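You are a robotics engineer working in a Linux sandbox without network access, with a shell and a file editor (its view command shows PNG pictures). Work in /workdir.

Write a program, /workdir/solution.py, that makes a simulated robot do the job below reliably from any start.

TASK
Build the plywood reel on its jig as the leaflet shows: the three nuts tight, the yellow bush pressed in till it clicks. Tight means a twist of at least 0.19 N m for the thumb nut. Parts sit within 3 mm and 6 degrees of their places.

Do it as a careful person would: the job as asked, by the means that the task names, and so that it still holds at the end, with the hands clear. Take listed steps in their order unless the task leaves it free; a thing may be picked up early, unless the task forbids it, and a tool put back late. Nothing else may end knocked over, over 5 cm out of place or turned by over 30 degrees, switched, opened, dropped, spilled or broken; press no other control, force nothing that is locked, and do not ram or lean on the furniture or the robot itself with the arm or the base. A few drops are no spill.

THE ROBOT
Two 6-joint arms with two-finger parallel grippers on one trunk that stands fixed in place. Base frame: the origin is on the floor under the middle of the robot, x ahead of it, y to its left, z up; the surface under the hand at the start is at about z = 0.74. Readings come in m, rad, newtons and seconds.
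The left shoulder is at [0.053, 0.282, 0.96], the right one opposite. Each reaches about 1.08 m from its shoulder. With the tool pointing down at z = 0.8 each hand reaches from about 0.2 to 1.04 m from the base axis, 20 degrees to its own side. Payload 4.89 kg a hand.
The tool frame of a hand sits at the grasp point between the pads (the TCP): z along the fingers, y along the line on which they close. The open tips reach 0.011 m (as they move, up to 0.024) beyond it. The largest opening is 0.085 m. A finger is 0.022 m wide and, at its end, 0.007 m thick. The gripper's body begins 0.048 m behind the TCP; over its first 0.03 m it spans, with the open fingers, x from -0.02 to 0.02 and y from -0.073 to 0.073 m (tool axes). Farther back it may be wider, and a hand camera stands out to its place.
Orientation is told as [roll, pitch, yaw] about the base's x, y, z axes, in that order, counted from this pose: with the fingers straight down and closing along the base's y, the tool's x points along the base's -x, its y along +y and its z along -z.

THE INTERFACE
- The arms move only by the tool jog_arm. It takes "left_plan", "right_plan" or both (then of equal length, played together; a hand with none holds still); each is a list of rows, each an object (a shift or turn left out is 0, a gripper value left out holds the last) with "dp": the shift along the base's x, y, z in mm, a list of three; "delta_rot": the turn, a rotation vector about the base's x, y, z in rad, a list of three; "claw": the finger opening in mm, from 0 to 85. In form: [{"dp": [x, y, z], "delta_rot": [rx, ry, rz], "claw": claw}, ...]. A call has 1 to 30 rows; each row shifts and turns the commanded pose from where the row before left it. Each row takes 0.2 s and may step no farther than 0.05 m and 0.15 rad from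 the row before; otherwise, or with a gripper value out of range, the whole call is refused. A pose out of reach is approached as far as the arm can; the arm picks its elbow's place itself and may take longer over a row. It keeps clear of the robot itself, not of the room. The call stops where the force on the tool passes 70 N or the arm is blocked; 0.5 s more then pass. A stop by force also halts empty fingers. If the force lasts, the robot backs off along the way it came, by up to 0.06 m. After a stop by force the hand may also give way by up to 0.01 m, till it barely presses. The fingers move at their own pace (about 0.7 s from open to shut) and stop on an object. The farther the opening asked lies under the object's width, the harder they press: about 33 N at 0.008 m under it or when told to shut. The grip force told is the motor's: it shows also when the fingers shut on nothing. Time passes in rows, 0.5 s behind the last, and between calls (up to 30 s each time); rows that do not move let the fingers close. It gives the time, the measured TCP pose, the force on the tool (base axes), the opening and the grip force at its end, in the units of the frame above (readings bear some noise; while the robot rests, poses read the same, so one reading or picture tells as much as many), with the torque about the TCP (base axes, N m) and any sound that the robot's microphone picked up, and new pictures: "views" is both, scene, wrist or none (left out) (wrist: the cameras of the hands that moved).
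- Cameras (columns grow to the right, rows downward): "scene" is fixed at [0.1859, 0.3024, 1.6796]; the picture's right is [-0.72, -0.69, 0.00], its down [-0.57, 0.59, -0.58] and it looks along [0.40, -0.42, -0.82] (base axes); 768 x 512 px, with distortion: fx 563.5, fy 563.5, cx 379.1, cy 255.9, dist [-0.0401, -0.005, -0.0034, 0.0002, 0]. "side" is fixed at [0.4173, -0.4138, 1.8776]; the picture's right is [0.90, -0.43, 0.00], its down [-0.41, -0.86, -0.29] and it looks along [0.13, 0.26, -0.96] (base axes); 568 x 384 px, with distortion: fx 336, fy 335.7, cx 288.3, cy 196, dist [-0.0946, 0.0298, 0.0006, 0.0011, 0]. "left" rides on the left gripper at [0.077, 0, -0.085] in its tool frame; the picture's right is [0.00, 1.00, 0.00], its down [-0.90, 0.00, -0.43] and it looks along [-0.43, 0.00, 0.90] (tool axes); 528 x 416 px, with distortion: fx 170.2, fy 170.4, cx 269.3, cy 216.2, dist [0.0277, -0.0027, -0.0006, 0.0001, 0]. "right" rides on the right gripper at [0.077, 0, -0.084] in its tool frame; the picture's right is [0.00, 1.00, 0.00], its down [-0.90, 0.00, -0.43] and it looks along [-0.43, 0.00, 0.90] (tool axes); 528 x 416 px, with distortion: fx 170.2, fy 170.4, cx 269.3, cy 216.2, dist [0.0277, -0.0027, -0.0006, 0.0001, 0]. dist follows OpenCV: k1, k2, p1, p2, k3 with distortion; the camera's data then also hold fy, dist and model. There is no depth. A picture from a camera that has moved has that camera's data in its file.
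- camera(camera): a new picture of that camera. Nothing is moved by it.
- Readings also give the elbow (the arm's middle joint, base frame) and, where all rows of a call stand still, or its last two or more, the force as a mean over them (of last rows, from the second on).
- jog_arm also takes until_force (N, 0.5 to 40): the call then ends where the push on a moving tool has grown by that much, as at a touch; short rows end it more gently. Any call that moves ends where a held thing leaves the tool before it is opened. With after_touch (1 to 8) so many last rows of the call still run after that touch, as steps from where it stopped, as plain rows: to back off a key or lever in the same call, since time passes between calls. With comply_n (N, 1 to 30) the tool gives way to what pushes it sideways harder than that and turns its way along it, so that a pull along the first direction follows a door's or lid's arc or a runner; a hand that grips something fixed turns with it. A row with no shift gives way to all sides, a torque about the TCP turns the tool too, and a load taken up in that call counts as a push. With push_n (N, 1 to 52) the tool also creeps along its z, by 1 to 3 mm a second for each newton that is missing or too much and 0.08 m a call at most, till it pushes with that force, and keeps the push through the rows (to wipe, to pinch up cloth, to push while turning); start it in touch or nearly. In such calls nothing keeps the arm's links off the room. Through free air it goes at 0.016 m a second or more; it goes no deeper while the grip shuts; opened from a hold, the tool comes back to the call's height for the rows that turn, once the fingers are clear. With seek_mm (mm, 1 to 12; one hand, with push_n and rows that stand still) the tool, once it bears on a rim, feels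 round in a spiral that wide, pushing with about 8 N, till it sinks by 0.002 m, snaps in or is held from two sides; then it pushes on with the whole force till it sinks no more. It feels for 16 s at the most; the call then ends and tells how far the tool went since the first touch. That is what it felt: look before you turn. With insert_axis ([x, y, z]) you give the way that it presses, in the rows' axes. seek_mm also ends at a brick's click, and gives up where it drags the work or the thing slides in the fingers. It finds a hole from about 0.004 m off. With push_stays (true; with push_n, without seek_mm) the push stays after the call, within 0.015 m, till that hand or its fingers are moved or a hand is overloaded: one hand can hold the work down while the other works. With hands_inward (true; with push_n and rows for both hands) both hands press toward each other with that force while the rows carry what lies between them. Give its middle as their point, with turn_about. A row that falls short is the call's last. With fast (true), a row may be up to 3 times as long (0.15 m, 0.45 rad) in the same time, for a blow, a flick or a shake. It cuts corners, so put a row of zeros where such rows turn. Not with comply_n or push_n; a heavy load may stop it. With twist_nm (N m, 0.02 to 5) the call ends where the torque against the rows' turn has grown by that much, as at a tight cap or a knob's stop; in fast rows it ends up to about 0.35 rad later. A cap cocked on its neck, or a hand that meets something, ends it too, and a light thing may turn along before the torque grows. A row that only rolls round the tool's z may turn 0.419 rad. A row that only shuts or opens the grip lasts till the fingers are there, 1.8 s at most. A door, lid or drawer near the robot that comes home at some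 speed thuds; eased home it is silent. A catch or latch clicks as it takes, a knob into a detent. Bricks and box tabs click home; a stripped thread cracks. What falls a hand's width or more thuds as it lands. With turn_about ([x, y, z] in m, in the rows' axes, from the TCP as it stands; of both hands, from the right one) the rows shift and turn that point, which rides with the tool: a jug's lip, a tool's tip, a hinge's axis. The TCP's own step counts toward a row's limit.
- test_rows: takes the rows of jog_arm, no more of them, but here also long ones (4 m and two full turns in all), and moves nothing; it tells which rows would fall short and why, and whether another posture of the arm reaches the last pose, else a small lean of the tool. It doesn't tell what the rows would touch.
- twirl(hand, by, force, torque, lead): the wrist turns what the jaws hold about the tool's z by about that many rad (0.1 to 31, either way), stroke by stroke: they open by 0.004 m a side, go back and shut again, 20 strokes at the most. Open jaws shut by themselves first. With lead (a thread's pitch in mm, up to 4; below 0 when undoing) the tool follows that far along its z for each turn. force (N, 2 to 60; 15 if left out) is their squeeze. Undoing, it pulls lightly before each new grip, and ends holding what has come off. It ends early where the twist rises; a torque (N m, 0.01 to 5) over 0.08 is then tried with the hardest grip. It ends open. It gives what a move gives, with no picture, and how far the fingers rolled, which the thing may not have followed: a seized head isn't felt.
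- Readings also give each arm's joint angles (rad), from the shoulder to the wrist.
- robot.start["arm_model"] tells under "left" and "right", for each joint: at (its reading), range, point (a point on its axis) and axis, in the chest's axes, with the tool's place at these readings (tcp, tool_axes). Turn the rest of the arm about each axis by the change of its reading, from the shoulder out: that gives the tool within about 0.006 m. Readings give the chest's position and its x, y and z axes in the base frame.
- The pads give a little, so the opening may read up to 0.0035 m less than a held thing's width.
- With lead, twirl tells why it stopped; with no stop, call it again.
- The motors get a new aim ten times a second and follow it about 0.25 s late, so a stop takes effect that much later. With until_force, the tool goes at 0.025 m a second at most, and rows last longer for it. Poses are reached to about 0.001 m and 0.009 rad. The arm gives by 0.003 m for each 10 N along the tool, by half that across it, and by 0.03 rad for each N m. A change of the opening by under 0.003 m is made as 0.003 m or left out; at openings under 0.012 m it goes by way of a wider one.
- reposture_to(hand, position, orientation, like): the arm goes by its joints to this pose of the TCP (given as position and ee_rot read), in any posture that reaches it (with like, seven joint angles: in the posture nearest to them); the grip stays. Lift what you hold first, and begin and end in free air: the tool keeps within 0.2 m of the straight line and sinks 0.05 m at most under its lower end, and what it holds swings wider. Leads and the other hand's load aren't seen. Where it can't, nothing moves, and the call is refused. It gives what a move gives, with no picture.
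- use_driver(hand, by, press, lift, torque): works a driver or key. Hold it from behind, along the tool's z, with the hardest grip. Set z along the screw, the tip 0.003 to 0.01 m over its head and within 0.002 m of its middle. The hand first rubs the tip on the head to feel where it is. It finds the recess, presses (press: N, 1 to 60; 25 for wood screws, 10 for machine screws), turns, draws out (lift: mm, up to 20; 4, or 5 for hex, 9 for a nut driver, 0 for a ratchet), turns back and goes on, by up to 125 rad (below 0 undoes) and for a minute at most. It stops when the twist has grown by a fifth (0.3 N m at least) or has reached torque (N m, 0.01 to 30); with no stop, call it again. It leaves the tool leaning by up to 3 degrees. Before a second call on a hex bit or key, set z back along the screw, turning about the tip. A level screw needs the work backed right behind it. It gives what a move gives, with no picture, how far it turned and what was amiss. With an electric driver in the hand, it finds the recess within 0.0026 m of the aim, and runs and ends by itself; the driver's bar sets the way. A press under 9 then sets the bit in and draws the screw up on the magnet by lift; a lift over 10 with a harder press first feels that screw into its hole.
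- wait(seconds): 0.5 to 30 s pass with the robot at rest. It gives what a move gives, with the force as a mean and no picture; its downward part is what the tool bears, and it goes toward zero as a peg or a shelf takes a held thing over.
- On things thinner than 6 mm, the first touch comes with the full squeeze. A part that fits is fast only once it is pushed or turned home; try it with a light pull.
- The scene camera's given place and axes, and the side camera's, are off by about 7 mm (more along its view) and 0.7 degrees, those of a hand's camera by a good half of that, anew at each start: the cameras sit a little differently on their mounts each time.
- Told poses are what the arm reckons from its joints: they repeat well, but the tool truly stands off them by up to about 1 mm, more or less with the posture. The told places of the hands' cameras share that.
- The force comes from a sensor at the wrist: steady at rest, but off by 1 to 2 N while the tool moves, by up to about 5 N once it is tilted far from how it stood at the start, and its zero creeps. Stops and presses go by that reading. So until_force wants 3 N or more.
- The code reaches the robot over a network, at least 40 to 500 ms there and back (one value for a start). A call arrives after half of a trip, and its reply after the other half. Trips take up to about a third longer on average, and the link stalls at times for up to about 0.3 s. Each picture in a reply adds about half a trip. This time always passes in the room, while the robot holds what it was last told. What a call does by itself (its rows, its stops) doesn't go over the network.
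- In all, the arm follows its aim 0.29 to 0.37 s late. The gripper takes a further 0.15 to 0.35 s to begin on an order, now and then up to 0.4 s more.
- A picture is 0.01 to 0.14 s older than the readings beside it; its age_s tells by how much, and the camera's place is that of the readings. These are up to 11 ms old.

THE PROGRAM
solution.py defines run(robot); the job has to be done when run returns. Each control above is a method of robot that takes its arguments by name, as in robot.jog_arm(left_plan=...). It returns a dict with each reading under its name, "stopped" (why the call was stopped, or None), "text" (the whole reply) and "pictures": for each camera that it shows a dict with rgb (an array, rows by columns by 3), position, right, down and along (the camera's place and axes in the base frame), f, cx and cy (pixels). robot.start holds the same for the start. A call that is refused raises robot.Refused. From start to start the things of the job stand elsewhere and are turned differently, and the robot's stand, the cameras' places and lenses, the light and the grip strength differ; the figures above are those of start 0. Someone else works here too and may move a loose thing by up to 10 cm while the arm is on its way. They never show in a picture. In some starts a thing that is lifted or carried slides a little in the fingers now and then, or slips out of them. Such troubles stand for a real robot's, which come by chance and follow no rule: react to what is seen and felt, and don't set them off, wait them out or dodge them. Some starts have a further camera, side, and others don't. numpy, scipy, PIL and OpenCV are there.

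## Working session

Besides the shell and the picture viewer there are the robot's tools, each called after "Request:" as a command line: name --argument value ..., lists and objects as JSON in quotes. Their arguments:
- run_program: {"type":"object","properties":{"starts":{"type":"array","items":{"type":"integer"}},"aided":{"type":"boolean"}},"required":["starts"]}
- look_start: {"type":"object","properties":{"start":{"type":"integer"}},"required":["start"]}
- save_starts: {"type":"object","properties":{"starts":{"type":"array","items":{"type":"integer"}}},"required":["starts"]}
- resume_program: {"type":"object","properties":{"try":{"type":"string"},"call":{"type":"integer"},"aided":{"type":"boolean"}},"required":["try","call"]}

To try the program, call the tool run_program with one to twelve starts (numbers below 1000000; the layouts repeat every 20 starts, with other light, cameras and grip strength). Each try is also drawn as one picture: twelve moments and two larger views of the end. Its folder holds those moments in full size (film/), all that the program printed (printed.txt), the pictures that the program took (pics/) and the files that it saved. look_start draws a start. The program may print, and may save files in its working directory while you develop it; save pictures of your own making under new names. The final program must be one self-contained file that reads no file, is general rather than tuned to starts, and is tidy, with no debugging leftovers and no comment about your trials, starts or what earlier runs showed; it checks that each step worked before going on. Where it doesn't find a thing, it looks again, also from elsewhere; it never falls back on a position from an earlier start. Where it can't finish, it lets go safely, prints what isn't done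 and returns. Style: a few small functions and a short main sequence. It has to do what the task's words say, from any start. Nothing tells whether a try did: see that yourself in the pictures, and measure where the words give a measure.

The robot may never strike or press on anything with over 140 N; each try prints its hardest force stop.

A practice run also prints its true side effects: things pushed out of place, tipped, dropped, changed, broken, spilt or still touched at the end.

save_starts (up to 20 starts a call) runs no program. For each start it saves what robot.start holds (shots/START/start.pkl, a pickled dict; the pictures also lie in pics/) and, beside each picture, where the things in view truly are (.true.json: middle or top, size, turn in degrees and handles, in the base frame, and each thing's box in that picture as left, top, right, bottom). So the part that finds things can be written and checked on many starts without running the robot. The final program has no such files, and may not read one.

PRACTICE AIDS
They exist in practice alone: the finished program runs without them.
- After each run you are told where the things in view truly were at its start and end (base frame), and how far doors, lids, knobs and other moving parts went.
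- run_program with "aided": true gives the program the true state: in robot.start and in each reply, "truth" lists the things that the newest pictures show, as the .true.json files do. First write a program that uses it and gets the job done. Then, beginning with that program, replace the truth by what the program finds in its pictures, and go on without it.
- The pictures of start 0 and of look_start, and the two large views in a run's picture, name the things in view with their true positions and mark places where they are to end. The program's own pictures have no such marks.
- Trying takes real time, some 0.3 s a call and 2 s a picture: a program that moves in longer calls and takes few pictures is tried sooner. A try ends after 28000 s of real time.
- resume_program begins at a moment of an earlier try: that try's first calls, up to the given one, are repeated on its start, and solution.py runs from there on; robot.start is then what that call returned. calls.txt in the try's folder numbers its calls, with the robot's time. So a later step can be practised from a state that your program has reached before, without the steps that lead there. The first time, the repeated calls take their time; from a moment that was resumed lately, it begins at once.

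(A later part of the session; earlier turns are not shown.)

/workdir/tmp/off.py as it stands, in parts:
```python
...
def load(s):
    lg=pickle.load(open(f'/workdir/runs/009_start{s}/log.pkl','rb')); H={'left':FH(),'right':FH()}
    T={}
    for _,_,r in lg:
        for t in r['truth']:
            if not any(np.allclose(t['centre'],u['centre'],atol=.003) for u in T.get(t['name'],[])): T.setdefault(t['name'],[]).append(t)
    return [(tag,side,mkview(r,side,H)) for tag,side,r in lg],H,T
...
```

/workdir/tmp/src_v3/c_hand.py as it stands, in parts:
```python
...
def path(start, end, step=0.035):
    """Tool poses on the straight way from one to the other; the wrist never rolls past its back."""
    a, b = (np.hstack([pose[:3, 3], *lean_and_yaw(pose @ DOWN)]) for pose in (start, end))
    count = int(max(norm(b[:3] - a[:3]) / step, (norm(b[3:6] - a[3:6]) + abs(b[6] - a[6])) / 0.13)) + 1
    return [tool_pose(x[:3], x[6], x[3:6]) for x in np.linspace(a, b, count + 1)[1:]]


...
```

```bash
cd /workdir; cat src/c_hand.py; cat tmp/off.py; cat tmp/j.py
```

```text
# ---------------------------------------------------------------- hands

class Retry(Exception):
    """Something is not as expected: look again, then go on. The part, if one is given, has to be found anew."""

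    def __init__(self, reason, part=None):
        super().__init__(reason)
        self.part = part


class GiveUp(Exception):
    """The job cannot be finished."""


DOWN = np.diag([-1.0, 1.0, -1.0, 1.0])


def tool_pose(position, yaw=0.0, lean=(0, 0, 0)):
    return frame(position, lean) @ spin(yaw) @ DOWN


def lean_and_yaw(pose):
    """Splits the turn of an upright frame into a lean (rotation vector) and a yaw."""
    axis = np.cross(UP, pose[:3, 2])
    lean = axis / (norm(axis) + 1e-12) * np.arctan2(norm(axis), pose[2, 2])
    return lean, rotvec(frame(turn=-lean) @ pose)[2]


def raised(pose, height):
    return frame((0, 0, height)) @ pose


def backed(tool, distance):
    return tool @ frame((0, 0, -distance))


def path(start, end, step=0.035):
    """Tool poses on the straight way from one to the other; the wrist never rolls past its back."""
    a, b = (np.hstack([pose[:3, 3], *lean_and_yaw(pose @ DOWN)]) for pose in (start, end))
    count = int(max(norm(b[:3] - a[:3]) / step, (norm(b[3:6] - a[3:6]) + abs(b[6] - a[6])) / 0.13)) + 1
    return [tool_pose(x[:3], x[6], x[3:6]) for x in np.linspace(a, b, count + 1)[1:]]


class Hand:
    def __init__(self, robot, side):
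        self.robot, self.side, self.sign = robot, side, 1 if side == "left" else -1
        self.shoulder = np.add(robot.start["chest position"], robot.start["arm_model"][side]["point"][0])
        self.home = tool_pose((0.42, 0.55 * self.sign, 1.06))
        self.mount = np.eye(4)  # how the camera sits off its told place
        self.jig = None  # the pose of the lower flange, as this arm reckons
        self.lenses = []  # the camera's told place in the tool frame, picture by picture
        self.part = self.grasp = None  # what it holds, and the tool's pose in that part's frame
        self.snags = []  # poses at which something went wrong
        self.sounds = ""
        self.read(robot.start)

    def read(self, reply):
        turn = Rotation.from_euler("xyz", reply[self.side + "_ee_rot"]).as_rotvec()
        self.pose = frame(reply[self.side + "_position"], turn) @ DOWN
        self.opening = reply[self.side + "_opening"] / MM
        self.force, self.squeeze = norm(reply[self.side + "_wrist_force"]), reply[self.side + "_finger_force"]
        self.reply = reply
        self.sounds += reply.get("heard") or ""
        if self.part:
            self.part.pose = self.pose @ inv(self.grasp)
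            if "left the tool" in (reply["stopped"] or "") or self.opening < 3:
                part, self.part = self.part, None
                raise Retry(f"the {part.shape.name} slipped out of the fingers", part)
        return reply["stopped"]

    def jog(self, rows, **options):
        return self.read(self.robot.jog_arm(**{self.side + "_plan": rows}, **options))

    def follow(self, poses, opening, touch):
        """Goes through the poses; tells why it was stopped, if it was."""
        rows = []
        for a, b in zip([self.pose, *poses], poses):
            shift, turn = b[:3, 3] - a[:3, 3], rotvec(b @ inv(a))
            count = int(max(norm(shift) / 0.048, norm(turn) / 0.145)) + 1
            rows += [{"dp": (shift / count / MM).tolist(), "delta_rot": (turn / count).tolist()}] * count
        if opening is not None:
            rows[0] = {**rows[0], "claw": float(opening)}
        for first in range(0, len(rows), 30):
            if stop := self.jog(rows[first:first + 30], **({"until_force": touch} if touch else {})):
                return stop
        return None

    def move(self, pose, opening=None, touch=None, step=0.035):
        """Goes straight to a pose. With touch (N) it stops at a contact and tells so; else a stop is a fault.

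        After a push the arm's aim lies off its pose, which a second go makes good.
        """
        for _ in range(2):
            poses = [self.in_reach(between) for between in path(self.pose, pose, step)]
            stop = self.follow(poses, opening, touch)
            if stop and not touch:
                raise Retry(f"the {self.side} arm was stopped")
            miss = inv(poses[-1]) @ self.pose
            if stop or norm(miss[:3, 3]) < 6 * MM and norm(rotvec(miss)) < 4 * DEG:
                return bool(stop)
            log("short", miss, self.force, [l for l in self.reply["text"].splitlines() if "reach" in l])  # dev
            if self.force > 12:
                break
        raise Retry(f"the {self.side} arm did not get where it was sent")

    def claw(self, opening):
        self.jog([{"claw": float(np.clip(opening, 0, 85))}, {}])

    def twirl(self):
        return self.read(self.robot.twirl(hand=self.side, by=31, force=25, torque=0.3, lead=1.0))

    def unwind(self):
        """Rolls the wrist back to the middle of its range."""
        roll = self.sign * self.reply[self.side + "_joint angles"][6]
        self.jog([{"delta_rot": [0, 0, -roll / 24]}] * 24)

    def look(self):
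        """Takes a picture. The camera's place is steadier than the readings, so the pose follows from it."""
        self.jog([{}], views="wrist")
        picture = self.reply["pictures"][self.side]
        axes = np.column_stack([picture[name] for name in ("right", "down", "along")])
        told = frame(picture["position"], Rotation.from_matrix(axes).as_rotvec())
        self.lenses.append(inv(self.pose) @ told)
        lens = np.mean(self.lenses, 0)
        self.pose = told @ inv(frame(lens[:3, 3], rotvec(lens)))
        if self.part:
            self.part.pose = self.pose @ inv(self.grasp)
        return View(picture, told, self)

    def wrist(self, tool):
        """Points along the wrist's housing; None unless the arm gets there with some way to spare in its joints."""
        wrist = tool[:3, 3] - 0.242 * tool[:3, 2] - self.shoulder
        radius = max(np.hypot(*wrist[:2]), 0.14)
        azimuth = np.arctan2(wrist[1], wrist[0]) + self.sign * np.arcsin(0.134 / radius)
        across = polar(1, azimuth + np.pi / 2)
        link = np.cross(tool[:3, 2], across)
        if radius < 0.25 or norm(link) < 0.4:
            return None
        link /= norm(link)
        joint, outward = wrist - 0.1 * link, polar(1, azimuth)
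        span = np.hypot(joint @ outward, joint[2])
        if not 0.24 < span < 0.808:
            return None
        forearm = np.arctan2(joint @ outward, joint[2]) + np.arccos((span ** 2 - 0.027) / (0.784 * span))
        roll = np.arctan2(link @ -tool[:3, 1], link @ -tool[:3, 0])
        unwound = abs(roll - lean_and_yaw(tool @ DOWN)[1] + azimuth) < np.pi
        if forearm + np.arctan2(link[2], link @ outward) < 4.6 and abs(roll) < 2.7 and unwound:
            return self.shoulder + joint + np.outer((-0.01, 0.05, 0.11, 0.15), self.sign * across)
        return None

    def reaches(self, tool):
        return self.wrist(tool) is not None

    def crosses(self, tool):
        """Whether the hand or its wrist would come near the other arm, which waits at its home."""
        return any(self.sign * y + x / 2 < -0.05 for x, y, _ in (tool[:3, 3], backed(tool, 0.242)[:3, 3]))

    def in_reach(self, tool):
        """The pose itself or, if it is too far off, leant outward just so much that the arm gets there."""
        axis = np.cross(tool[:3, 3] - self.shoulder, UP)
        for angle in np.arange(0, 0.9, 0.02) if norm(backed(tool, 0.242)[:3, 3] - self.shoulder) > 0.6 else ():
            leant = frame(tool[:3, 3], axis / norm(axis) * angle) @ frame(-tool[:3, 3]) @ tool
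            if self.reaches(leant):
                return leant
        return tool
# offline helpers
import pickle, glob, time, sys
import numpy as np
np.set_printoptions(suppress=True,linewidth=200,precision=2)
for f in sorted(glob.glob('/workdir/src/[a-y]_*.py')): exec(compile(open(f).read(),f,'exec'))
class FH:
    def __init__(s): s.mount=np.eye(4)
def toolpose(rep,side):
    p=np.eye(4); p[:3,:3]=Rotation.from_euler('xyz',rep[side+'_ee_rot']).as_matrix()@np.diag([-1.,1,-1]); p[:3,3]=rep[side+'_position']; return p
def mkview(rep,side,H):
    h=H[side]; h.pose=toolpose(rep,side); h.opening=rep[side+'_opening']*1000
    p=rep['pictures'][side]; told=frame(p['position'],Rotation.from_matrix(np.column_stack([p['right'],p['down'],p['along']])).as_rotvec())
    return View(p,told,h)
def load(s):
    lg=pickle.load(open(f'/workdir/runs/009_start{s}/log.pkl','rb')); H={'left':FH(),'right':FH()}
    T={}
    for _,_,r in lg:
        for t in r['truth']:
            if not any(np.allclose(t['centre'],u['centre'],atol=.003) for u in T.get(t['name'],[])): T.setdefault(t['name'],[]).append(t)
    return [(tag,side,mkview(r,side,H)) for tag,side,r in lg],H,T
def six(p): return np.r_[p[:3,3]*1000,rotvec(p)/DEG]
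def draw(view,items,z=3,crop=None,reach=1.5,fingers=False):
    im=cv2.resize(view.picture['rgb'][...,::-1].copy(),None,fx=z,fy=z,interpolation=cv2.INTER_CUBIC)
    allp=[]
    for shape,pose in items:
        shown,n,found,shift,cl=view.edges(shape,pose,reach)
        px=view.project(apply(pose,shape.point[shown])); allp.append(px)
        for p,s,c in zip(px,shift,cl):
            cv2.circle(im,tuple(np.round(((p+.5)*z-.5)*16).astype(int)),16,(0,255,0) if c>.2 and abs(s)<1 else (0,0,255),-1,cv2.LINE_AA,4)
    if fingers:
        for b in view.fingers:
            c=grid(*b.T); px=view.project(apply(view.tool,c))
            cv2.polylines(im,[cv2.convexHull(((px+.5)*z).astype(np.int32))],True,(255,255,0),1)
    if crop:
        a=np.vstack(allp)
        if len(a)==0: return np.zeros((crop,crop,3),np.uint8)
        c=(a.min(0)+a.max(0))/2*z; h=max((a.max(0)-a.min(0)).max()*z/2+8*z,20*z)
        im=cv2.resize(cv2.getRectSubPix(im,(int(2*h),int(2*h)),tuple(map(float,c))),(crop,crop),interpolation=cv2.INTER_AREA)
    return im
def sheet(ims,cols,out='/workdir/tmp/m.png'):
    ims=list(ims)
    while len(ims)%cols: ims.append(np.zeros_like(ims[0]))
    cv2.imwrite(out,np.vstack([np.hstack(ims[i:i+cols]) for i in range(0,len(ims),cols)]))
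def calibrate_off(V,H,T):
    j=T['lower reel flange'][0]['centre']; out={}
    for side in H:
        vs=[v for t,s,v in V if t=='cal' and s==side]
        p=frame([j[0]+.004,j[1]-.003,.75])
        p=refine(LOWER,p,vs,(10,10,1,.05,.05,.5),reaches=(12,8,5,3,2),hand=H[side])
        out[side]=refine(LOWER,p,vs,(10,10,1,.05,.05,2),reaches=(2,1.5,1.5),hand=H[side])
    return out
def calibrate_off(V,H,T):
    j=T['lower reel flange'][0]['centre']; out={}
    for side in H:
        vs=[v for t,s,v in V if t in('cal','survey') and s==side]
        p=frame([j[0]+.004,j[1]-.003,.75])
        p=refine(LOWER,p,vs,(10,10,1,.05,.05,.5),reaches=(12,8,5,3,2),hand=H[side])
        out[side]=refine(LOWER,p,vs,(10,10,1,.05,.05,2),reaches=(2,1.5,1.5),hand=H[side])
    return out
def wallmiss(shape,pose,views,reach=2):
    """per sample: how far (mm) the real edge lies outward along the wall normal"""
    rows=[]
    for v in views:
        shown,n,found,shift,cl=v.edges(shape,pose,reach)
        P=apply(pose,shape.point[shown]); W=shape.wall[shown]@pose[:3,:3].T
        g=((v.project(P+1e-4*W)-v.project(P))*n).sum(1)*10
        gz=((v.project(P+1e-4*pose[:3,2])-v.project(P))*n).sum(1)*10
        ok=(cl>.3)&(abs(g)>.3)
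        rows.append(np.c_[shown,shift,g,gz][ok])
    return np.vstack(rows)
def groups(shape,rows,minn=15):
    i=rows[:,0].astype(int); r=np.hypot(*shape.point[i,:2].T)*1000; z=shape.point[i,2]*1000
    radial=abs((shape.wall[i,:2]*shape.point[i,:2]).sum(1))/(r/1000)>.9999
    key=[('sm',round(a,1),0) if shape.smooth[k] else (('arc' if abs(shape.face[k,2])>.5 else 'v'),round(a,1),round(b,1) if abs(shape.face[k,2])>.5 else 0) if c else ('other',round(a/20)*20,round(b,1) if abs(shape.face[k,2])>.5 else -1) for k,a,b,c in zip(i,r,z,radial)]
    for k in sorted(set(key)):
        m=np.array([q==k for q in key])
        if m.sum()<minn: continue
        A=rows[m][:,2:4]; y=rows[m][:,1]; w=np.ones(len(y))
        for _ in range(8):
            x=np.linalg.solve((A.T*w)@A+np.eye(2)*.3,(A.T*w)@y); w=1/(1+((y-A@x)/.3)**2)
        print('   ',k,m.sum(),'dr(med) %.2f'%np.median(y/A[:,0]),'dr,dz',x)

exec(open('/workdir/src/z_dev.py').read().split('def log')[0])
def log(*a): print(" ".join(map(_fmt,a)))
SH={s.name:s for s in (LOWER,UPPER,STAVE,TUBE,NUT,BUSH)}
class Run:
    def __init__(s,name):
        s.dir='/workdir/runs/'+name; d=pickle.load(open(s.dir+'/log.pkl','rb')); s.calls=d['calls']; s.state=d['state']; s.H={k:FH() for k in ('left','right')}
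        for k in s.H: s.H[k].mount=s.state['mounts'][k]; s.H[k].side=k
        s.pics=[i+1 for i,c in enumerate(s.calls) if c[2]['pictures']]
        import os; s.files=sorted(f for f in os.listdir(s.dir+'/pics') if f.endswith(('left.png','right.png')) and not f.startswith('000'))
        s.files.sort(key=lambda f:int(f.split('_')[0])); s.files=s.files[-len(s.pics):]
    def view(s,n):
        n=max(k for k in s.pics if k<=n); rep=s.calls[n-1][2]; side=list(rep['pictures'])[0]; p=dict(rep['pictures'][side])
        p['rgb']=cv2.imread(s.dir+'/pics/'+s.files[s.pics.index(n)])[...,::-1].copy()
        told=frame(p['position'],Rotation.from_matrix(np.column_stack([p['right'],p['down'],p['along']])).as_rotvec())
        h=s.H[side]; lens=np.mean(s.state['lenses'][side],0); h.pose=told@inv(frame(lens[:3,3],rotvec(lens))); h.opening=rep[side+'_opening']*1000
        return View(p,told,h)
    def views(s,a,b): return [s.view(n) for n in s.pics if a<=n<=b]
    def img(s,n,box=(134,110,404,380),size=400):
        im=s.view(n).picture['rgb'][...,::-1]
        if box: im=im[box[1]:box[3],box[0]:box[2]]
        im=cv2.resize(im,(size,int(size*im.shape[0]/im.shape[1])),interpolation=cv2.INTER_CUBIC); cv2.putText(im,s.dir[-7:]+' #%d'%n,(4,16),0,.55,(0,0,255),1); return im
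exec(open('/workdir/tmp/ev.py').read())
import json,re
def jviews(name,nums):
    H={}
    for l in open(f'/workdir/runs/{name}/log.txt'):
        m=re.search(r'calibrated (\w+) <([^|]*)\|([^>]*)>',l)
        if m:
            h=FH(); h.side=m[1]; h.mount=frame(np.array(m[2].split(),float)*MM,np.array(m[3].split(),float)*DEG); H[m[1]]=h
    out=[]
    for f in sorted(glob.glob(f'/workdir/runs/{name}/pics/*t.json')):
        b=os.path.basename(f); n=int(b.split('_')[0]); side=b.split('_')[1][:-5]
        if n not in nums or side not in H: continue
        p=json.load(open(f)); p['rgb']=cv2.imread(f[:-4]+'png')[...,::-1].copy()
        told=frame(p['position'],Rotation.from_matrix(np.column_stack([p['right'],p['down'],p['along']])).as_rotvec())
        lens=np.eye(4); lens[:3,:3]=np.column_stack([[0,1,0],[-.9026,0,-.4305],[-.4305,0,.9026]]); lens[:3,3]=[.077,0,-.0845]
        h=H[side]; h.pose=told@inv(lens); h.opening=85
        v=View(p,told,h); v.n=n; out.append(v)
    return out
def crop(v,pt,half=25,size=300):
    c=v.project(np.array([pt]))[0]
    im=cv2.getRectSubPix(v.picture['rgb'][...,::-1].copy(),(2*half,2*half),tuple(map(float,c)))
    im=cv2.resize(im,(size,size),interpolation=cv2.INTER_CUBIC); cv2.putText(im,'#%d %.0f'%(getattr(v,'n',0),1000*norm(v.camera[:3,3]-pt)),(4,16),0,.55,(0,0,255),1); return im
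```

```bash
cd /workdir; cat > tmp/fp.py <<'E'
# sheet of a run's own pictures: fp.py RUN first last [cols] [size]
import sys,glob,os,json,cv2,numpy as np
run,a,b=sys.argv[1],int(sys.argv[2]),int(sys.argv[3]); cols=int(sys.argv[4]) if len(sys.argv)>4 else 4; size=int(sys.argv[5]) if len(sys.argv)>5 else 400
ims=[]
for f in sorted(glob.glob(f'/workdir/runs/{run}/pics/*t.png'),key=lambda f:int(os.path.basename(f).split('_')[0])):
    n=int(os.path.basename(f).split('_')[0])
    if a<=n<=b:
        j=json.load(open(f[:-3]+'json')); im=cv2.imread(f); im=cv2.resize(im,(size,size*416//528),interpolation=cv2.INTER_AREA)
        cv2.putText(im,'%s %s'%(os.path.basename(f)[:5],np.round(j['position'],3)),(4,16),0,.5,(0,0,255),1); ims.append(im)
while len(ims)%cols: ims.append(np.zeros_like(ims[0]))
cv2.imwrite('/workdir/tmp/m.png',np.vstack([np.hstack(ims[i:i+cols]) for i in range(0,len(ims),cols)]))
E
python3 - <<'E'
import glob,os,json
for f in sorted(glob.glob('/workdir/runs/033_start172/pics/*t.json'),key=lambda f:int(os.path.basename(f).split('_')[0]))[:36]:
    j=json.load(open(f)); print(os.path.basename(f),[round(x,3) for x in j['position']],[round(x,2) for x in j['along']],{k:v for k,v in j.items() if k in('time','call','age_s')})
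E
ls runs/033_start172/film; cat runs/033_start172/printed.txt | head
```

```text
000_left.json [0.372, 0.401, 1.178] [0.43, -0.0, -0.9] {'age_s': 0.051}
000_right.json [0.482, -0.041, 1.11] [0.43, -0.0, -0.9] {'age_s': 0.039}
006_left.json [0.483, 0.441, 1.135] [0.43, -0.0, -0.9] {'age_s': 0.05}
009_left.json [0.723, 0.44, 1.135] [0.43, -0.0, -0.9] {'age_s': 0.053}
011_left.json [0.723, 0.24, 1.135] [0.43, -0.0, -0.9] {'age_s': 0.038}
014_left.json [0.483, 0.24, 1.135] [0.43, -0.0, -0.9] {'age_s': 0.027}
016_left.json [0.603, 0.05, 1.134] [0.43, -0.0, -0.9] {'age_s': 0.036}
023_right.json [0.483, -0.439, 1.136] [0.43, -0.01, -0.9] {'age_s': 0.049}
026_right.json [0.723, -0.439, 1.135] [0.43, 0.0, -0.9] {'age_s': 0.038}
029_right.json [0.723, -0.24, 1.135] [0.43, 0.0, -0.9] {'age_s': 0.041}
031_right.json [0.483, -0.239, 1.136] [0.43, -0.0, -0.9] {'age_s': 0.019}
034_right.json [0.602, -0.049, 1.135] [0.43, -0.0, -0.9] {'age_s': 0.052}
038_right.json [0.545, -0.048, 1.086] [0.43, -0.0, -0.9] {'age_s': 0.031}
042_right.json [0.473, -0.049, 0.999] [0.68, -0.0, -0.73] {'age_s': 0.051}
046_right.json [0.646, 0.024, 1.014] [-0.14, -0.41, -0.9] {'age_s': 0.03}
049_right.json [0.646, -0.121, 1.015] [-0.14, 0.4, -0.9] {'age_s': 0.022}
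056_left.json [0.548, -0.052, 1.084] [0.43, 0.0, -0.9] {'age_s': 0.036}
060_left.json [0.476, -0.05, 0.999] [0.68, -0.0, -0.74] {'age_s': 0.03}
064_left.json [0.648, 0.023, 1.014] [-0.13, -0.41, -0.9] {'age_s': 0.032}
067_left.json [0.648, -0.123, 1.014] [-0.13, 0.4, -0.91] {'age_s': 0.051}
071_left.json [0.444, 0.312, 0.963] [0.43, 0.0, -0.9] {'age_s': 0.038}
074_left.json [0.445, 0.313, 0.912] [0.43, -0.0, -0.9] {'age_s': 0.028}
083_left.json [0.492, 0.443, 1.134] [0.43, 0.03, -0.9] {'age_s': 0.03}
085_left.json [0.731, 0.442, 1.134] [0.43, 0.03, -0.9] {'age_s': 0.053}
087_left.json [0.731, 0.242, 1.135] [0.43, 0.03, -0.9] {'age_s': 0.032}
090_left.json [0.492, 0.244, 1.135] [0.43, 0.03, -0.9] {'age_s': 0.051}
092_left.json [0.612, 0.053, 1.136] [0.43, 0.03, -0.9] {'age_s': 0.023}
098_right.json [0.491, -0.453, 1.135] [0.43, 0.03, -0.9] {'age_s': 0.019}
100_right.json [0.731, -0.453, 1.135] [0.43, 0.03, -0.9] {'age_s': 0.028}
103_right.json [0.732, -0.253, 1.136] [0.43, 0.03, -0.9] {'age_s': 0.033}
105_right.json [0.491, -0.253, 1.136] [0.43, 0.03, -0.9] {'age_s': 0.039}
107_right.json [0.612, -0.063, 1.136] [0.43, 0.03, -0.9] {'age_s': 0.031}
111_right.json [0.926, -0.07, 1.08] [-0.06, -0.38, -0.92] {'age_s': 0.05}
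114_right.json [0.814, -0.092, 0.976] [0.29, -0.31, -0.9] {'age_s': 0.047}
116_right.json [0.782, -0.21, 0.975] [0.41, 0.12, -0.9] {'age_s': 0.037}
120_right.json [0.872, -0.292, 1.046] [0.08, 0.42, -0.91] {'age_s': 0.026}
00_0s.png
01_37s.png
02_86s.png
03_158s.png
04_249s.png
05_371s.png
06_488s.png
07_757s.png
08_1047s.png
09_1297s.png
10_1518s.png
11_1738s.png
Stopped: no tube is found that a hand can take to its place
Not done: mount tube, mount stave 1, mount stave 2, mount stave 3, mount stave 4, mount stave 5, mount stave 6, inspect stave 6, mount upper flange, mount nut 1, mount nut 2, mount nut 3, tighten nut 1, tighten nut 2, tighten nut 3, mount bush, press bush
```

```bash
cd /workdir; python3 tmp/fp.py 033_start172 70 92 4 400; cat src/d_cell.py
```

```text
# ---------------------------------------------------------------- the bench

# Where the TCP grips an upright part, its width there, and how deep it goes into its seat (mm).
Handling = namedtuple("Handling", "point width depth")
HANDLING = {UPPER: Handling((0, 0, 45), 35, 36), STAVE: Handling((69.5, 0, 89), 11, 6),
            TUBE: Handling((0, 0, 88), 32, 5.5), BUSH: Handling((0, 0, 38.5), 35.5, 12),
            NUT: Handling((0, 0, 29), 24.5, 12)}

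# A part's place in the lower flange's frame.
Seat = namedtuple("Seat", "name shape place")
SEATS = [Seat("tube", TUBE, frame((0, 0, 6.5 * MM))),
         *[Seat(f"stave {n}", STAVE, raised(POCKETS[k], 6 * MM)) for n, k in enumerate((5, 4, 0, 3, 1, 2), 1)],
         Seat("upper flange", UPPER, frame((0, 0, 0.1))),
         *[Seat(f"nut {k + 1}", NUT, frame(polar(STUD_CIRCLE * MM, k * 120 * DEG, 124 * MM))) for k in range(3)],
         Seat("bush", BUSH, frame((0, 0, 125.5 * MM)))]


class Part:
    def __init__(self, shape, pose):
        self.shape, self.pose = shape, shape.righted(pose)
        self.seat = None
        self.rounds = 0  # how often it has been worked on in its seat

    @property
    def middle(self):
        return apply(self.pose, self.shape.middle)

    @property
    def cloud(self):
        return apply(self.pose, self.shape.cloud)

    def off(self, pose):
        return self.middle - apply(pose, self.shape.middle)

    def slack(self, shift, rise):
        """How far a fit may move it; a part that stands upright hardly tilts."""
        if self.pose[2, 2] < np.cos(2 * DEG):
            return shift, shift, rise, *[max(1.5, 1.5 * MM / norm(self.shape.box[1] - self.shape.middle) / DEG)] * 3
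        return shift, shift, rise, 0.3, 0.3, 0.7 * shift if self.shape.symmetry else 0.01


def gap(boxes, pose, points):
    """How near the points come to boxes at a pose."""
    local = apply(inv(pose), points)
    for k in 2, 1, 0:
        local = local[(local[:, k] > boxes[..., k].min() - 0.02) & (local[:, k] < boxes[..., k].max() + 0.02)]
    local = np.ascontiguousarray(local.T)
    return min(np.maximum(low[:, None] - local, local - high[:, None]).max(0).min(initial=0.02) for low, high in boxes)


def table_gap(boxes, pose):
    return pose[2, 3] + (pose[2, :3] * boxes).min(1).sum(1).min() - TABLE


def part_gap(shape, pose, points):
    local = apply(inv(pose), points)
    radial = np.hypot(local[:, 0], local[:, 1]) - shape.widest.outer * MM
    beside = np.maximum(np.maximum(shape.box[0] - local, local - shape.box[1]).max(1), radial).min(initial=1)
    return min(beside, table_gap(shape.box[None], pose))


def wrist_gap(hand, tool, points):
    joints = hand.wrist(tool) if hand.reaches(tool) else []
    return min((norm(points - joint, axis=1).min(initial=joint[2] - TABLE) for joint in joints), default=1) - 0.06


def near(points, place, radius):
    return points[norm(points[:, :2] - place[:2], axis=1) < radius]


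def clearance(hand, tool, boxes, points):
    """The least gap that the hand, its wrist and its load keep at a pose; the load may sag in the fingers."""
    tool, around = hand.in_reach(tool), near(points, tool[:3, 3], 0.4)
    gaps = [gap(boxes, tool, around), table_gap(boxes, tool), wrist_gap(hand, tool, around)]
    if hand.part:
        gaps += [part_gap(hand.part.shape, raised(tool @ inv(hand.grasp), -sag), around) for sag in (0, 0.02)]
    return min(gaps)


class Cell:
    """The two hands and all that is known of the bench."""

    def __init__(self, robot):
        self.hands = [Hand(robot, "left"), Hand(robot, "right")]
        self.parts = []
        self.jig = None  # the pose of the lower flange
        self.ground = None  # the chart's mask of the table top
        self.fixtures = np.zeros((0, 3))

    def obstacles(self, but=None):
        return np.vstack([self.fixtures] + [part.cloud for part in self.parts if part is not but])

    def heard(self, sound):
        return any(sound in hand.sounds for hand in self.hands)

    def part_in(self, seat):
        return next((part for part in self.parts if part.seat is seat), None)

    def room(self, points, border):
        """A chart of the distance to some obstacles and to a border along the table's edge, negative within them."""
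        free = cv2.erode(self.ground, np.ones((2 * round(border / STEP) + 1,) * 2))
        free[on_chart(points)] = 0
        free = cv2.morphologyEx(free, cv2.MORPH_OPEN, np.ones((3, 3)))
        return (cv2.distanceTransform(free, cv2.DIST_L2, 3) - cv2.distanceTransform(1 - free, cv2.DIST_L2, 3)) * STEP

    def free_spots(self, part):
        """Places on the table with room for a part, the nearest to the jig first."""
        room = self.room(self.obstacles(part), 0.05)[::15, ::15].ravel()
        spots = grid(ROWS[::15], COLUMNS[::15], [0])[room > (0.15 if part.shape is UPPER else 0.06)]
        return spots[leading(-norm(spots - self.jig[:3, 3], axis=1), 50)]

    def travel(self, hand, tool, opening=None):
        """Rises, crosses at a height that clears everything, and comes down to a pose."""
        other = self.hands[hand is self.hands[0]]
        if tool is not hand.home and norm(other.pose[:3, 3] - other.home[:3, 3]) > 0.02:
            self.travel(other, other.home, 85)
        points = self.obstacles(hand.part)
        boxes = np.vstack([gripper(width) for width in np.linspace(hand.opening, opening or hand.opening, 4)])
        lowest = max(hand.pose[2, 3], tool[2, 3])
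        for z in np.arange(lowest, max(lowest + 0.01, 1.13), 0.012):
            start, end = (raised(pose, z - pose[2, 3]) for pose in (hand.pose, tool))
            if all(clearance(hand, pose, boxes, points) > 10 * MM for pose in [start, *path(start, end, 0.02)]):
                break
        if z - hand.pose[2, 3] > 2 * MM:
            hand.move(start)
        hand.move(end, opening)
        if z - tool[2, 3] > 2 * MM:
            hand.move(tool, step=0.025)

    def survey(self, shift=0.0):
        """Pictures of the whole table from above."""
        views = []
        for hand in self.hands:
            for x, y in (0.56, 0.44), (0.8, 0.44), (0.8, 0.24), (0.56, 0.24), (0.68, 0.05):
                self.travel(hand, tool_pose((x + shift, hand.sign * (y + shift), 1.05), 8 * shift), 85)
                views.append(hand.look())
        return views

    def circle(self, part):
        """Pictures of a part from all round, each from as low as the known and the lost parts allow."""
        hand = min(self.hands, key=lambda hand: norm(part.middle - hand.shoulder))
        x, y, _ = part.middle - hand.shoulder
        place = hand.shoulder * [1, 1, 0] + polar(np.clip(np.hypot(x, y), 0.45, 0.95), np.arctan2(y, x))
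        points = np.vstack([self.obstacles(), part.cloud])
        floor = TABLE + min(0.16, max(norm(shape.box[1] - shape.box[0]) for shape in filter(self.missing, HANDLING)))
        views = []
        for yaw in np.clip(np.arctan2(y, x) + 1.1 * np.arange(-2, 3), -2.6, 2.6):
            tool = tool_pose(place + polar(-0.04, yaw), yaw)
            blocked = (z for z in np.arange(1.06, floor, -0.01)
                       if clearance(hand, raised(tool, z), gripper(85), points) < 15 * MM)
            self.travel(hand, raised(tool, next(blocked, floor) + 0.04), 85)
            views.append(hand.look())
        return views

    def find_ground(self, views):
        """Marks the table top on the chart, without the leaflet's stand, which becomes an obstacle."""
        table = chart(views, "table", TABLE)
        contours = cv2.findContours((table > 0.5).astype(np.uint8), cv2.RETR_EXTERNAL, cv2.CHAIN_APPROX_SIMPLE)[0]
        self.ground = np.zeros(table.shape, np.uint8)
        cv2.fillConvexPoly(self.ground, cv2.convexHull(max(contours, key=cv2.contourArea)), 1)
        edge = np.zeros((461, 461))
        edge[230:245, 20:441], edge[215:230, 20:441] = 1, -1
        contrast = chart(views, "paper", TABLE) - table
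        for _, place in peaks(contrast, edge / edge.clip(0).sum(), np.arange(-30, 31) * DEG, self.ground, 1):
            log("leaflet", _, place)  # dev
            sheet = apply(frame(turn=(0, 25 * DEG, 0)), block((0, -0.22, 0), (0, 0.22, 0.3), 8 * MM))
            back = sheet * [-1, 1, 1] + [0.26, 0, 0]
            self.fixtures = apply(raised(place, TABLE), np.vstack([sheet, back]))
            corners = apply(place, [(0, -0.22, 0), (0, 0.22, 0), (0.6, 0.22, 0), (0.6, -0.22, 0)])
            cells = (corners[:, 1::-1] - [COLUMNS[0], ROWS[0]]) / STEP
            cv2.fillConvexPoly(self.ground, cells.round().astype(np.int32), 0)
        self.ground = cv2.erode(self.ground, np.ones((7, 7)))

    def find_jig(self, views):
        """The lower flange is the wooden disc that lies on a dark plate."""
        wood, dark = (chart(views, colour, TABLE + 0.02) for colour in ("wood", "dark"))
        radius = np.hypot(*np.mgrid[-150:151, -150:151])
        disc, rim = radius < 123, (radius > 130) & (radius < 150)
        found = peaks(wood - dark, disc / disc.sum() - rim / rim.sum(), [0.0], 1, 1)
        log("jig", found)  # dev
        if found and found[0][0] > 0.6:
            self.jig = raised(found[0][1], TABLE + 10 * MM)

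    def calibrate(self, hand, survey):
        """Fits the hand's camera, and the jig, to pictures of the lower flange from several sides."""
        views = nearest([view for view in survey if view.hand is hand], self.jig[:3, 3])
        for x, z, yaw, lean in (0, 0.25, 0, 0), (-0.05, 0.19, 0, -0.3), (0, 0.18, -1.9, 0), (0, 0.18, 1.9, 0):
            self.travel(hand, tool_pose(self.jig[:3, 3] + (x, 0, z), yaw, (0, lean, 0)), 85)
            views.append(hand.look())
        level = (10, 10, 0.01, 0.01, 0.01)
        pose = refine(LOWER, self.jig, views, (*level, 0.01), reaches=(12, 8, 5, 3, 2), hand=hand)
        pose = best_turn(LOWER, pose, views[-4:])
        self.jig = hand.jig = refine(LOWER, pose, views, (*level, 2), reaches=(2, 1.5, 1.5), hand=hand)
        log("calibrated", hand.side, hand.mount, self.jig, support(LOWER, self.jig, views))  # dev
        if support(LOWER, self.jig, views) < 0.6:
            raise GiveUp("the lower flange is not clearly seen")
        return views[-4:-3]

    def add_fixtures(self):
        """Adds the jig and the rack that the staves stand in to the obstacles."""
        studs = [polar(STUD_CIRCLE * MM, k * 120 * DEG) + block((-2 * MM, -2 * MM, 0), (2 * MM, 2 * MM, 0.136))
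                 for k in range(3)]
        jig = np.vstack([LOWER.cloud, block((-0.135, -0.14, 0), (0.135, 0.14, 0)), *studs])
        staves = [part for part in self.parts if part.shape is STAVE]
        rack = frame(np.mean([part.middle for part in staves], 0) * [1, 1, 0] + [0, 0, TABLE + 0.018],
                     (0, 0, np.median([lean_and_yaw(part.pose)[1] for part in staves])))
        self.fixtures = np.vstack([self.fixtures, apply(self.jig, jig),
                                   apply(rack, block((-0.093, -0.105, 0), (0.093, 0.105, 0)))])

    def missing(self, shape):
        return sum(seat.shape is shape for seat in SEATS) - sum(part.shape is shape for part in self.parts)

    def taken(self, shape, pose):
        """Whether known parts are where this one would be."""
        known = KDTree(np.vstack([apply(self.jig, LOWER.cloud)] + [part.cloud for part in self.parts]))
        return np.mean(known.query(apply(pose, shape.cloud))[0] < 4.5 * MM) > 0.5

    def find_standing(self, shape, views):
        """Adds the missing parts of one kind that stand upright."""
        found = []
        for score, pose in on_table(shape, views, self.ground, self.missing(shape) + 5):
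            close = nearest(views, apply(pose, shape.middle))
            pose = settle(shape, pose, close, 0.3)
            found.append((support(shape, pose, close, 0.8), score, Part(shape, pose)))
        log("found", shape.name, [(round(a, 2), round(b, 2), c.middle) for a, b, c in found])  # dev
        for quality, score, part in sorted(found, key=lambda item: -item[0] - item[1]):
            on_jig = norm(part.middle - self.jig[:3, 3]) < 0.13
            if quality > 0.5 and self.missing(shape) and not on_jig and not self.taken(shape, part.pose):
                self.parts.append(part)

    def best_fit(self, shape, poses, views):
        """Fits rough poses, also shifted, turned over and shaken; gives the best, and how well it is borne out."""
        known, fits = self.obstacles(), []
        others = [frame((0, 0, z)) for z in (-0.012, 0.012)] if shape.reversible else [shape.flip]

        def fit(start, close, bare):
            pose = settle(shape, settle(shape, start, close, 8), close, 8)
            both = [] if self.taken(shape, pose) else close + bare
            fits.append((support(shape, pose, both, doubt=len(shape.point) / 2), -len(fits), pose, close, bare))

        for pose in poses:
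            bare = nearest(views, apply(pose, shape.middle), 6)
            close = [view.screened(known) for view in bare]
            for start in [pose] + [pose @ other for other in others]:
                fit(start, close, bare)
        for shake in RANDOM.normal(size=(16, 3)) * 3 * MM / norm(shape.box[1] - shape.middle):
            _, _, pose, close, bare = max(fits)
            fit(pose @ frame(shape.middle, shake) @ frame(-shape.middle), close, bare)
        merit, _, pose, close, bare = max(fits)
        log("best fit", shape.name, apply(pose, shape.middle), np.arccos(pose[2, 2]) / DEG, merit, support(shape, pose, close + bare))  # dev
        return Part(shape, pose), merit and support(shape, pose, close + bare)

    def seek(self, shape, views, place, within, hunches=()):
        """The likeliest pose of a part, however it lies round a place, and how well it is borne out."""
        known = self.obstacles()
        bare = [view.without([Part(LOWER, self.jig), *self.parts]) for view in views]
        seen = [view.screened(known) for view in bare]
        tips = [0.0] if shape.symmetry else [0.0, np.pi / 2]
        hunches = hunches or [pose for tip in tips for _, pose in on_table(shape, seen, self.ground, 3, tip)]
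        return self.best_fit(shape, lying(shape, seen, self.ground, place, within) + hunches, bare)

    def find_any_way(self, shape, views, place, least):
        """Seeks one part, and looks closely at the likeliest place. Tells whether it is found."""
        guess, _ = self.seek(shape, views, place, 0.3)
        views += self.circle(guess)
        turns = [(0, 0, 0), *polar(np.pi / 2, np.arange(12) * 30 * DEG)] if shape in (NUT, BUSH) else []
        hunches = [guess.pose] + [frame(guess.middle, turn) @ frame(-shape.middle) for turn in turns]
        part, quality = self.seek(shape, nearest(views, guess.middle, 9), guess.middle, 0.06, hunches)
        if quality > least:
            part.seat = next((seat for seat in SEATS if self.sits(part, seat)), None)
            self.parts.append(part)
        return quality > least

    def still_there(self, part, views):
        if part.seat and part.shape.reversible and any(other.seat and other.shape is UPPER for other in self.parts):
            return True
        close = [view.screened(self.obstacles(part)) for view in nearest(views, part.middle, 5)]
        pose = refine(part.shape, part.pose, close, part.slack(2, 2), reaches=(2, 1.5))
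        log("still there", part.shape.name, part.middle, part.off(pose) / MM, support(part.shape, pose, close))  # dev
        return support(part.shape, pose, close) > 0.5 and norm(part.off(pose)) < 6 * MM

    def sits(self, part, seat):
        off = part.off(self.jig @ seat.place)
        return part.shape is seat.shape and norm(off[:2]) < 4 * MM and off[2] < 2.5 * MM and part.pose[2, 2] > 0.997

    def take_stock(self, place):
        """Sees which parts are where they were, and seeks the others, first round a place and again from elsewhere."""
        views = self.survey(RANDOM.uniform(-0.03, 0.03))
        self.parts = [part for part in self.parts if self.still_there(part, views)]
        for least, shift in (0.68, 0.05), (0.62, -0.05), (0.55, None):
            for shape in HANDLING:
                while self.missing(shape) and self.find_any_way(shape, views, place, least):
                    pass
            if shift is None or not any(map(self.missing, HANDLING)):
                return
            views = self.survey(shift)

    def set_up(self):
        for shift in 0.0, 0.05, -0.05:
            views = self.survey(shift)
            self.find_jig(views)
            if self.jig is not None:
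                break
        else:
            raise GiveUp("the jig is not found")
        self.find_ground(views)
        for hand in self.hands[::-1]:
            views += self.calibrate(hand, views)
        self.find_ground(views)
        for shift in 0.05, -0.05, None:
            for shape in filter(self.missing, HANDLING):
                self.find_standing(shape, views)
            if shift is None or not any(map(self.missing, HANDLING)):
                break
            views += self.survey(shift)
        if self.missing(STAVE) > 2:
            raise GiveUp("the staves are not found")
        self.add_fixtures()
```

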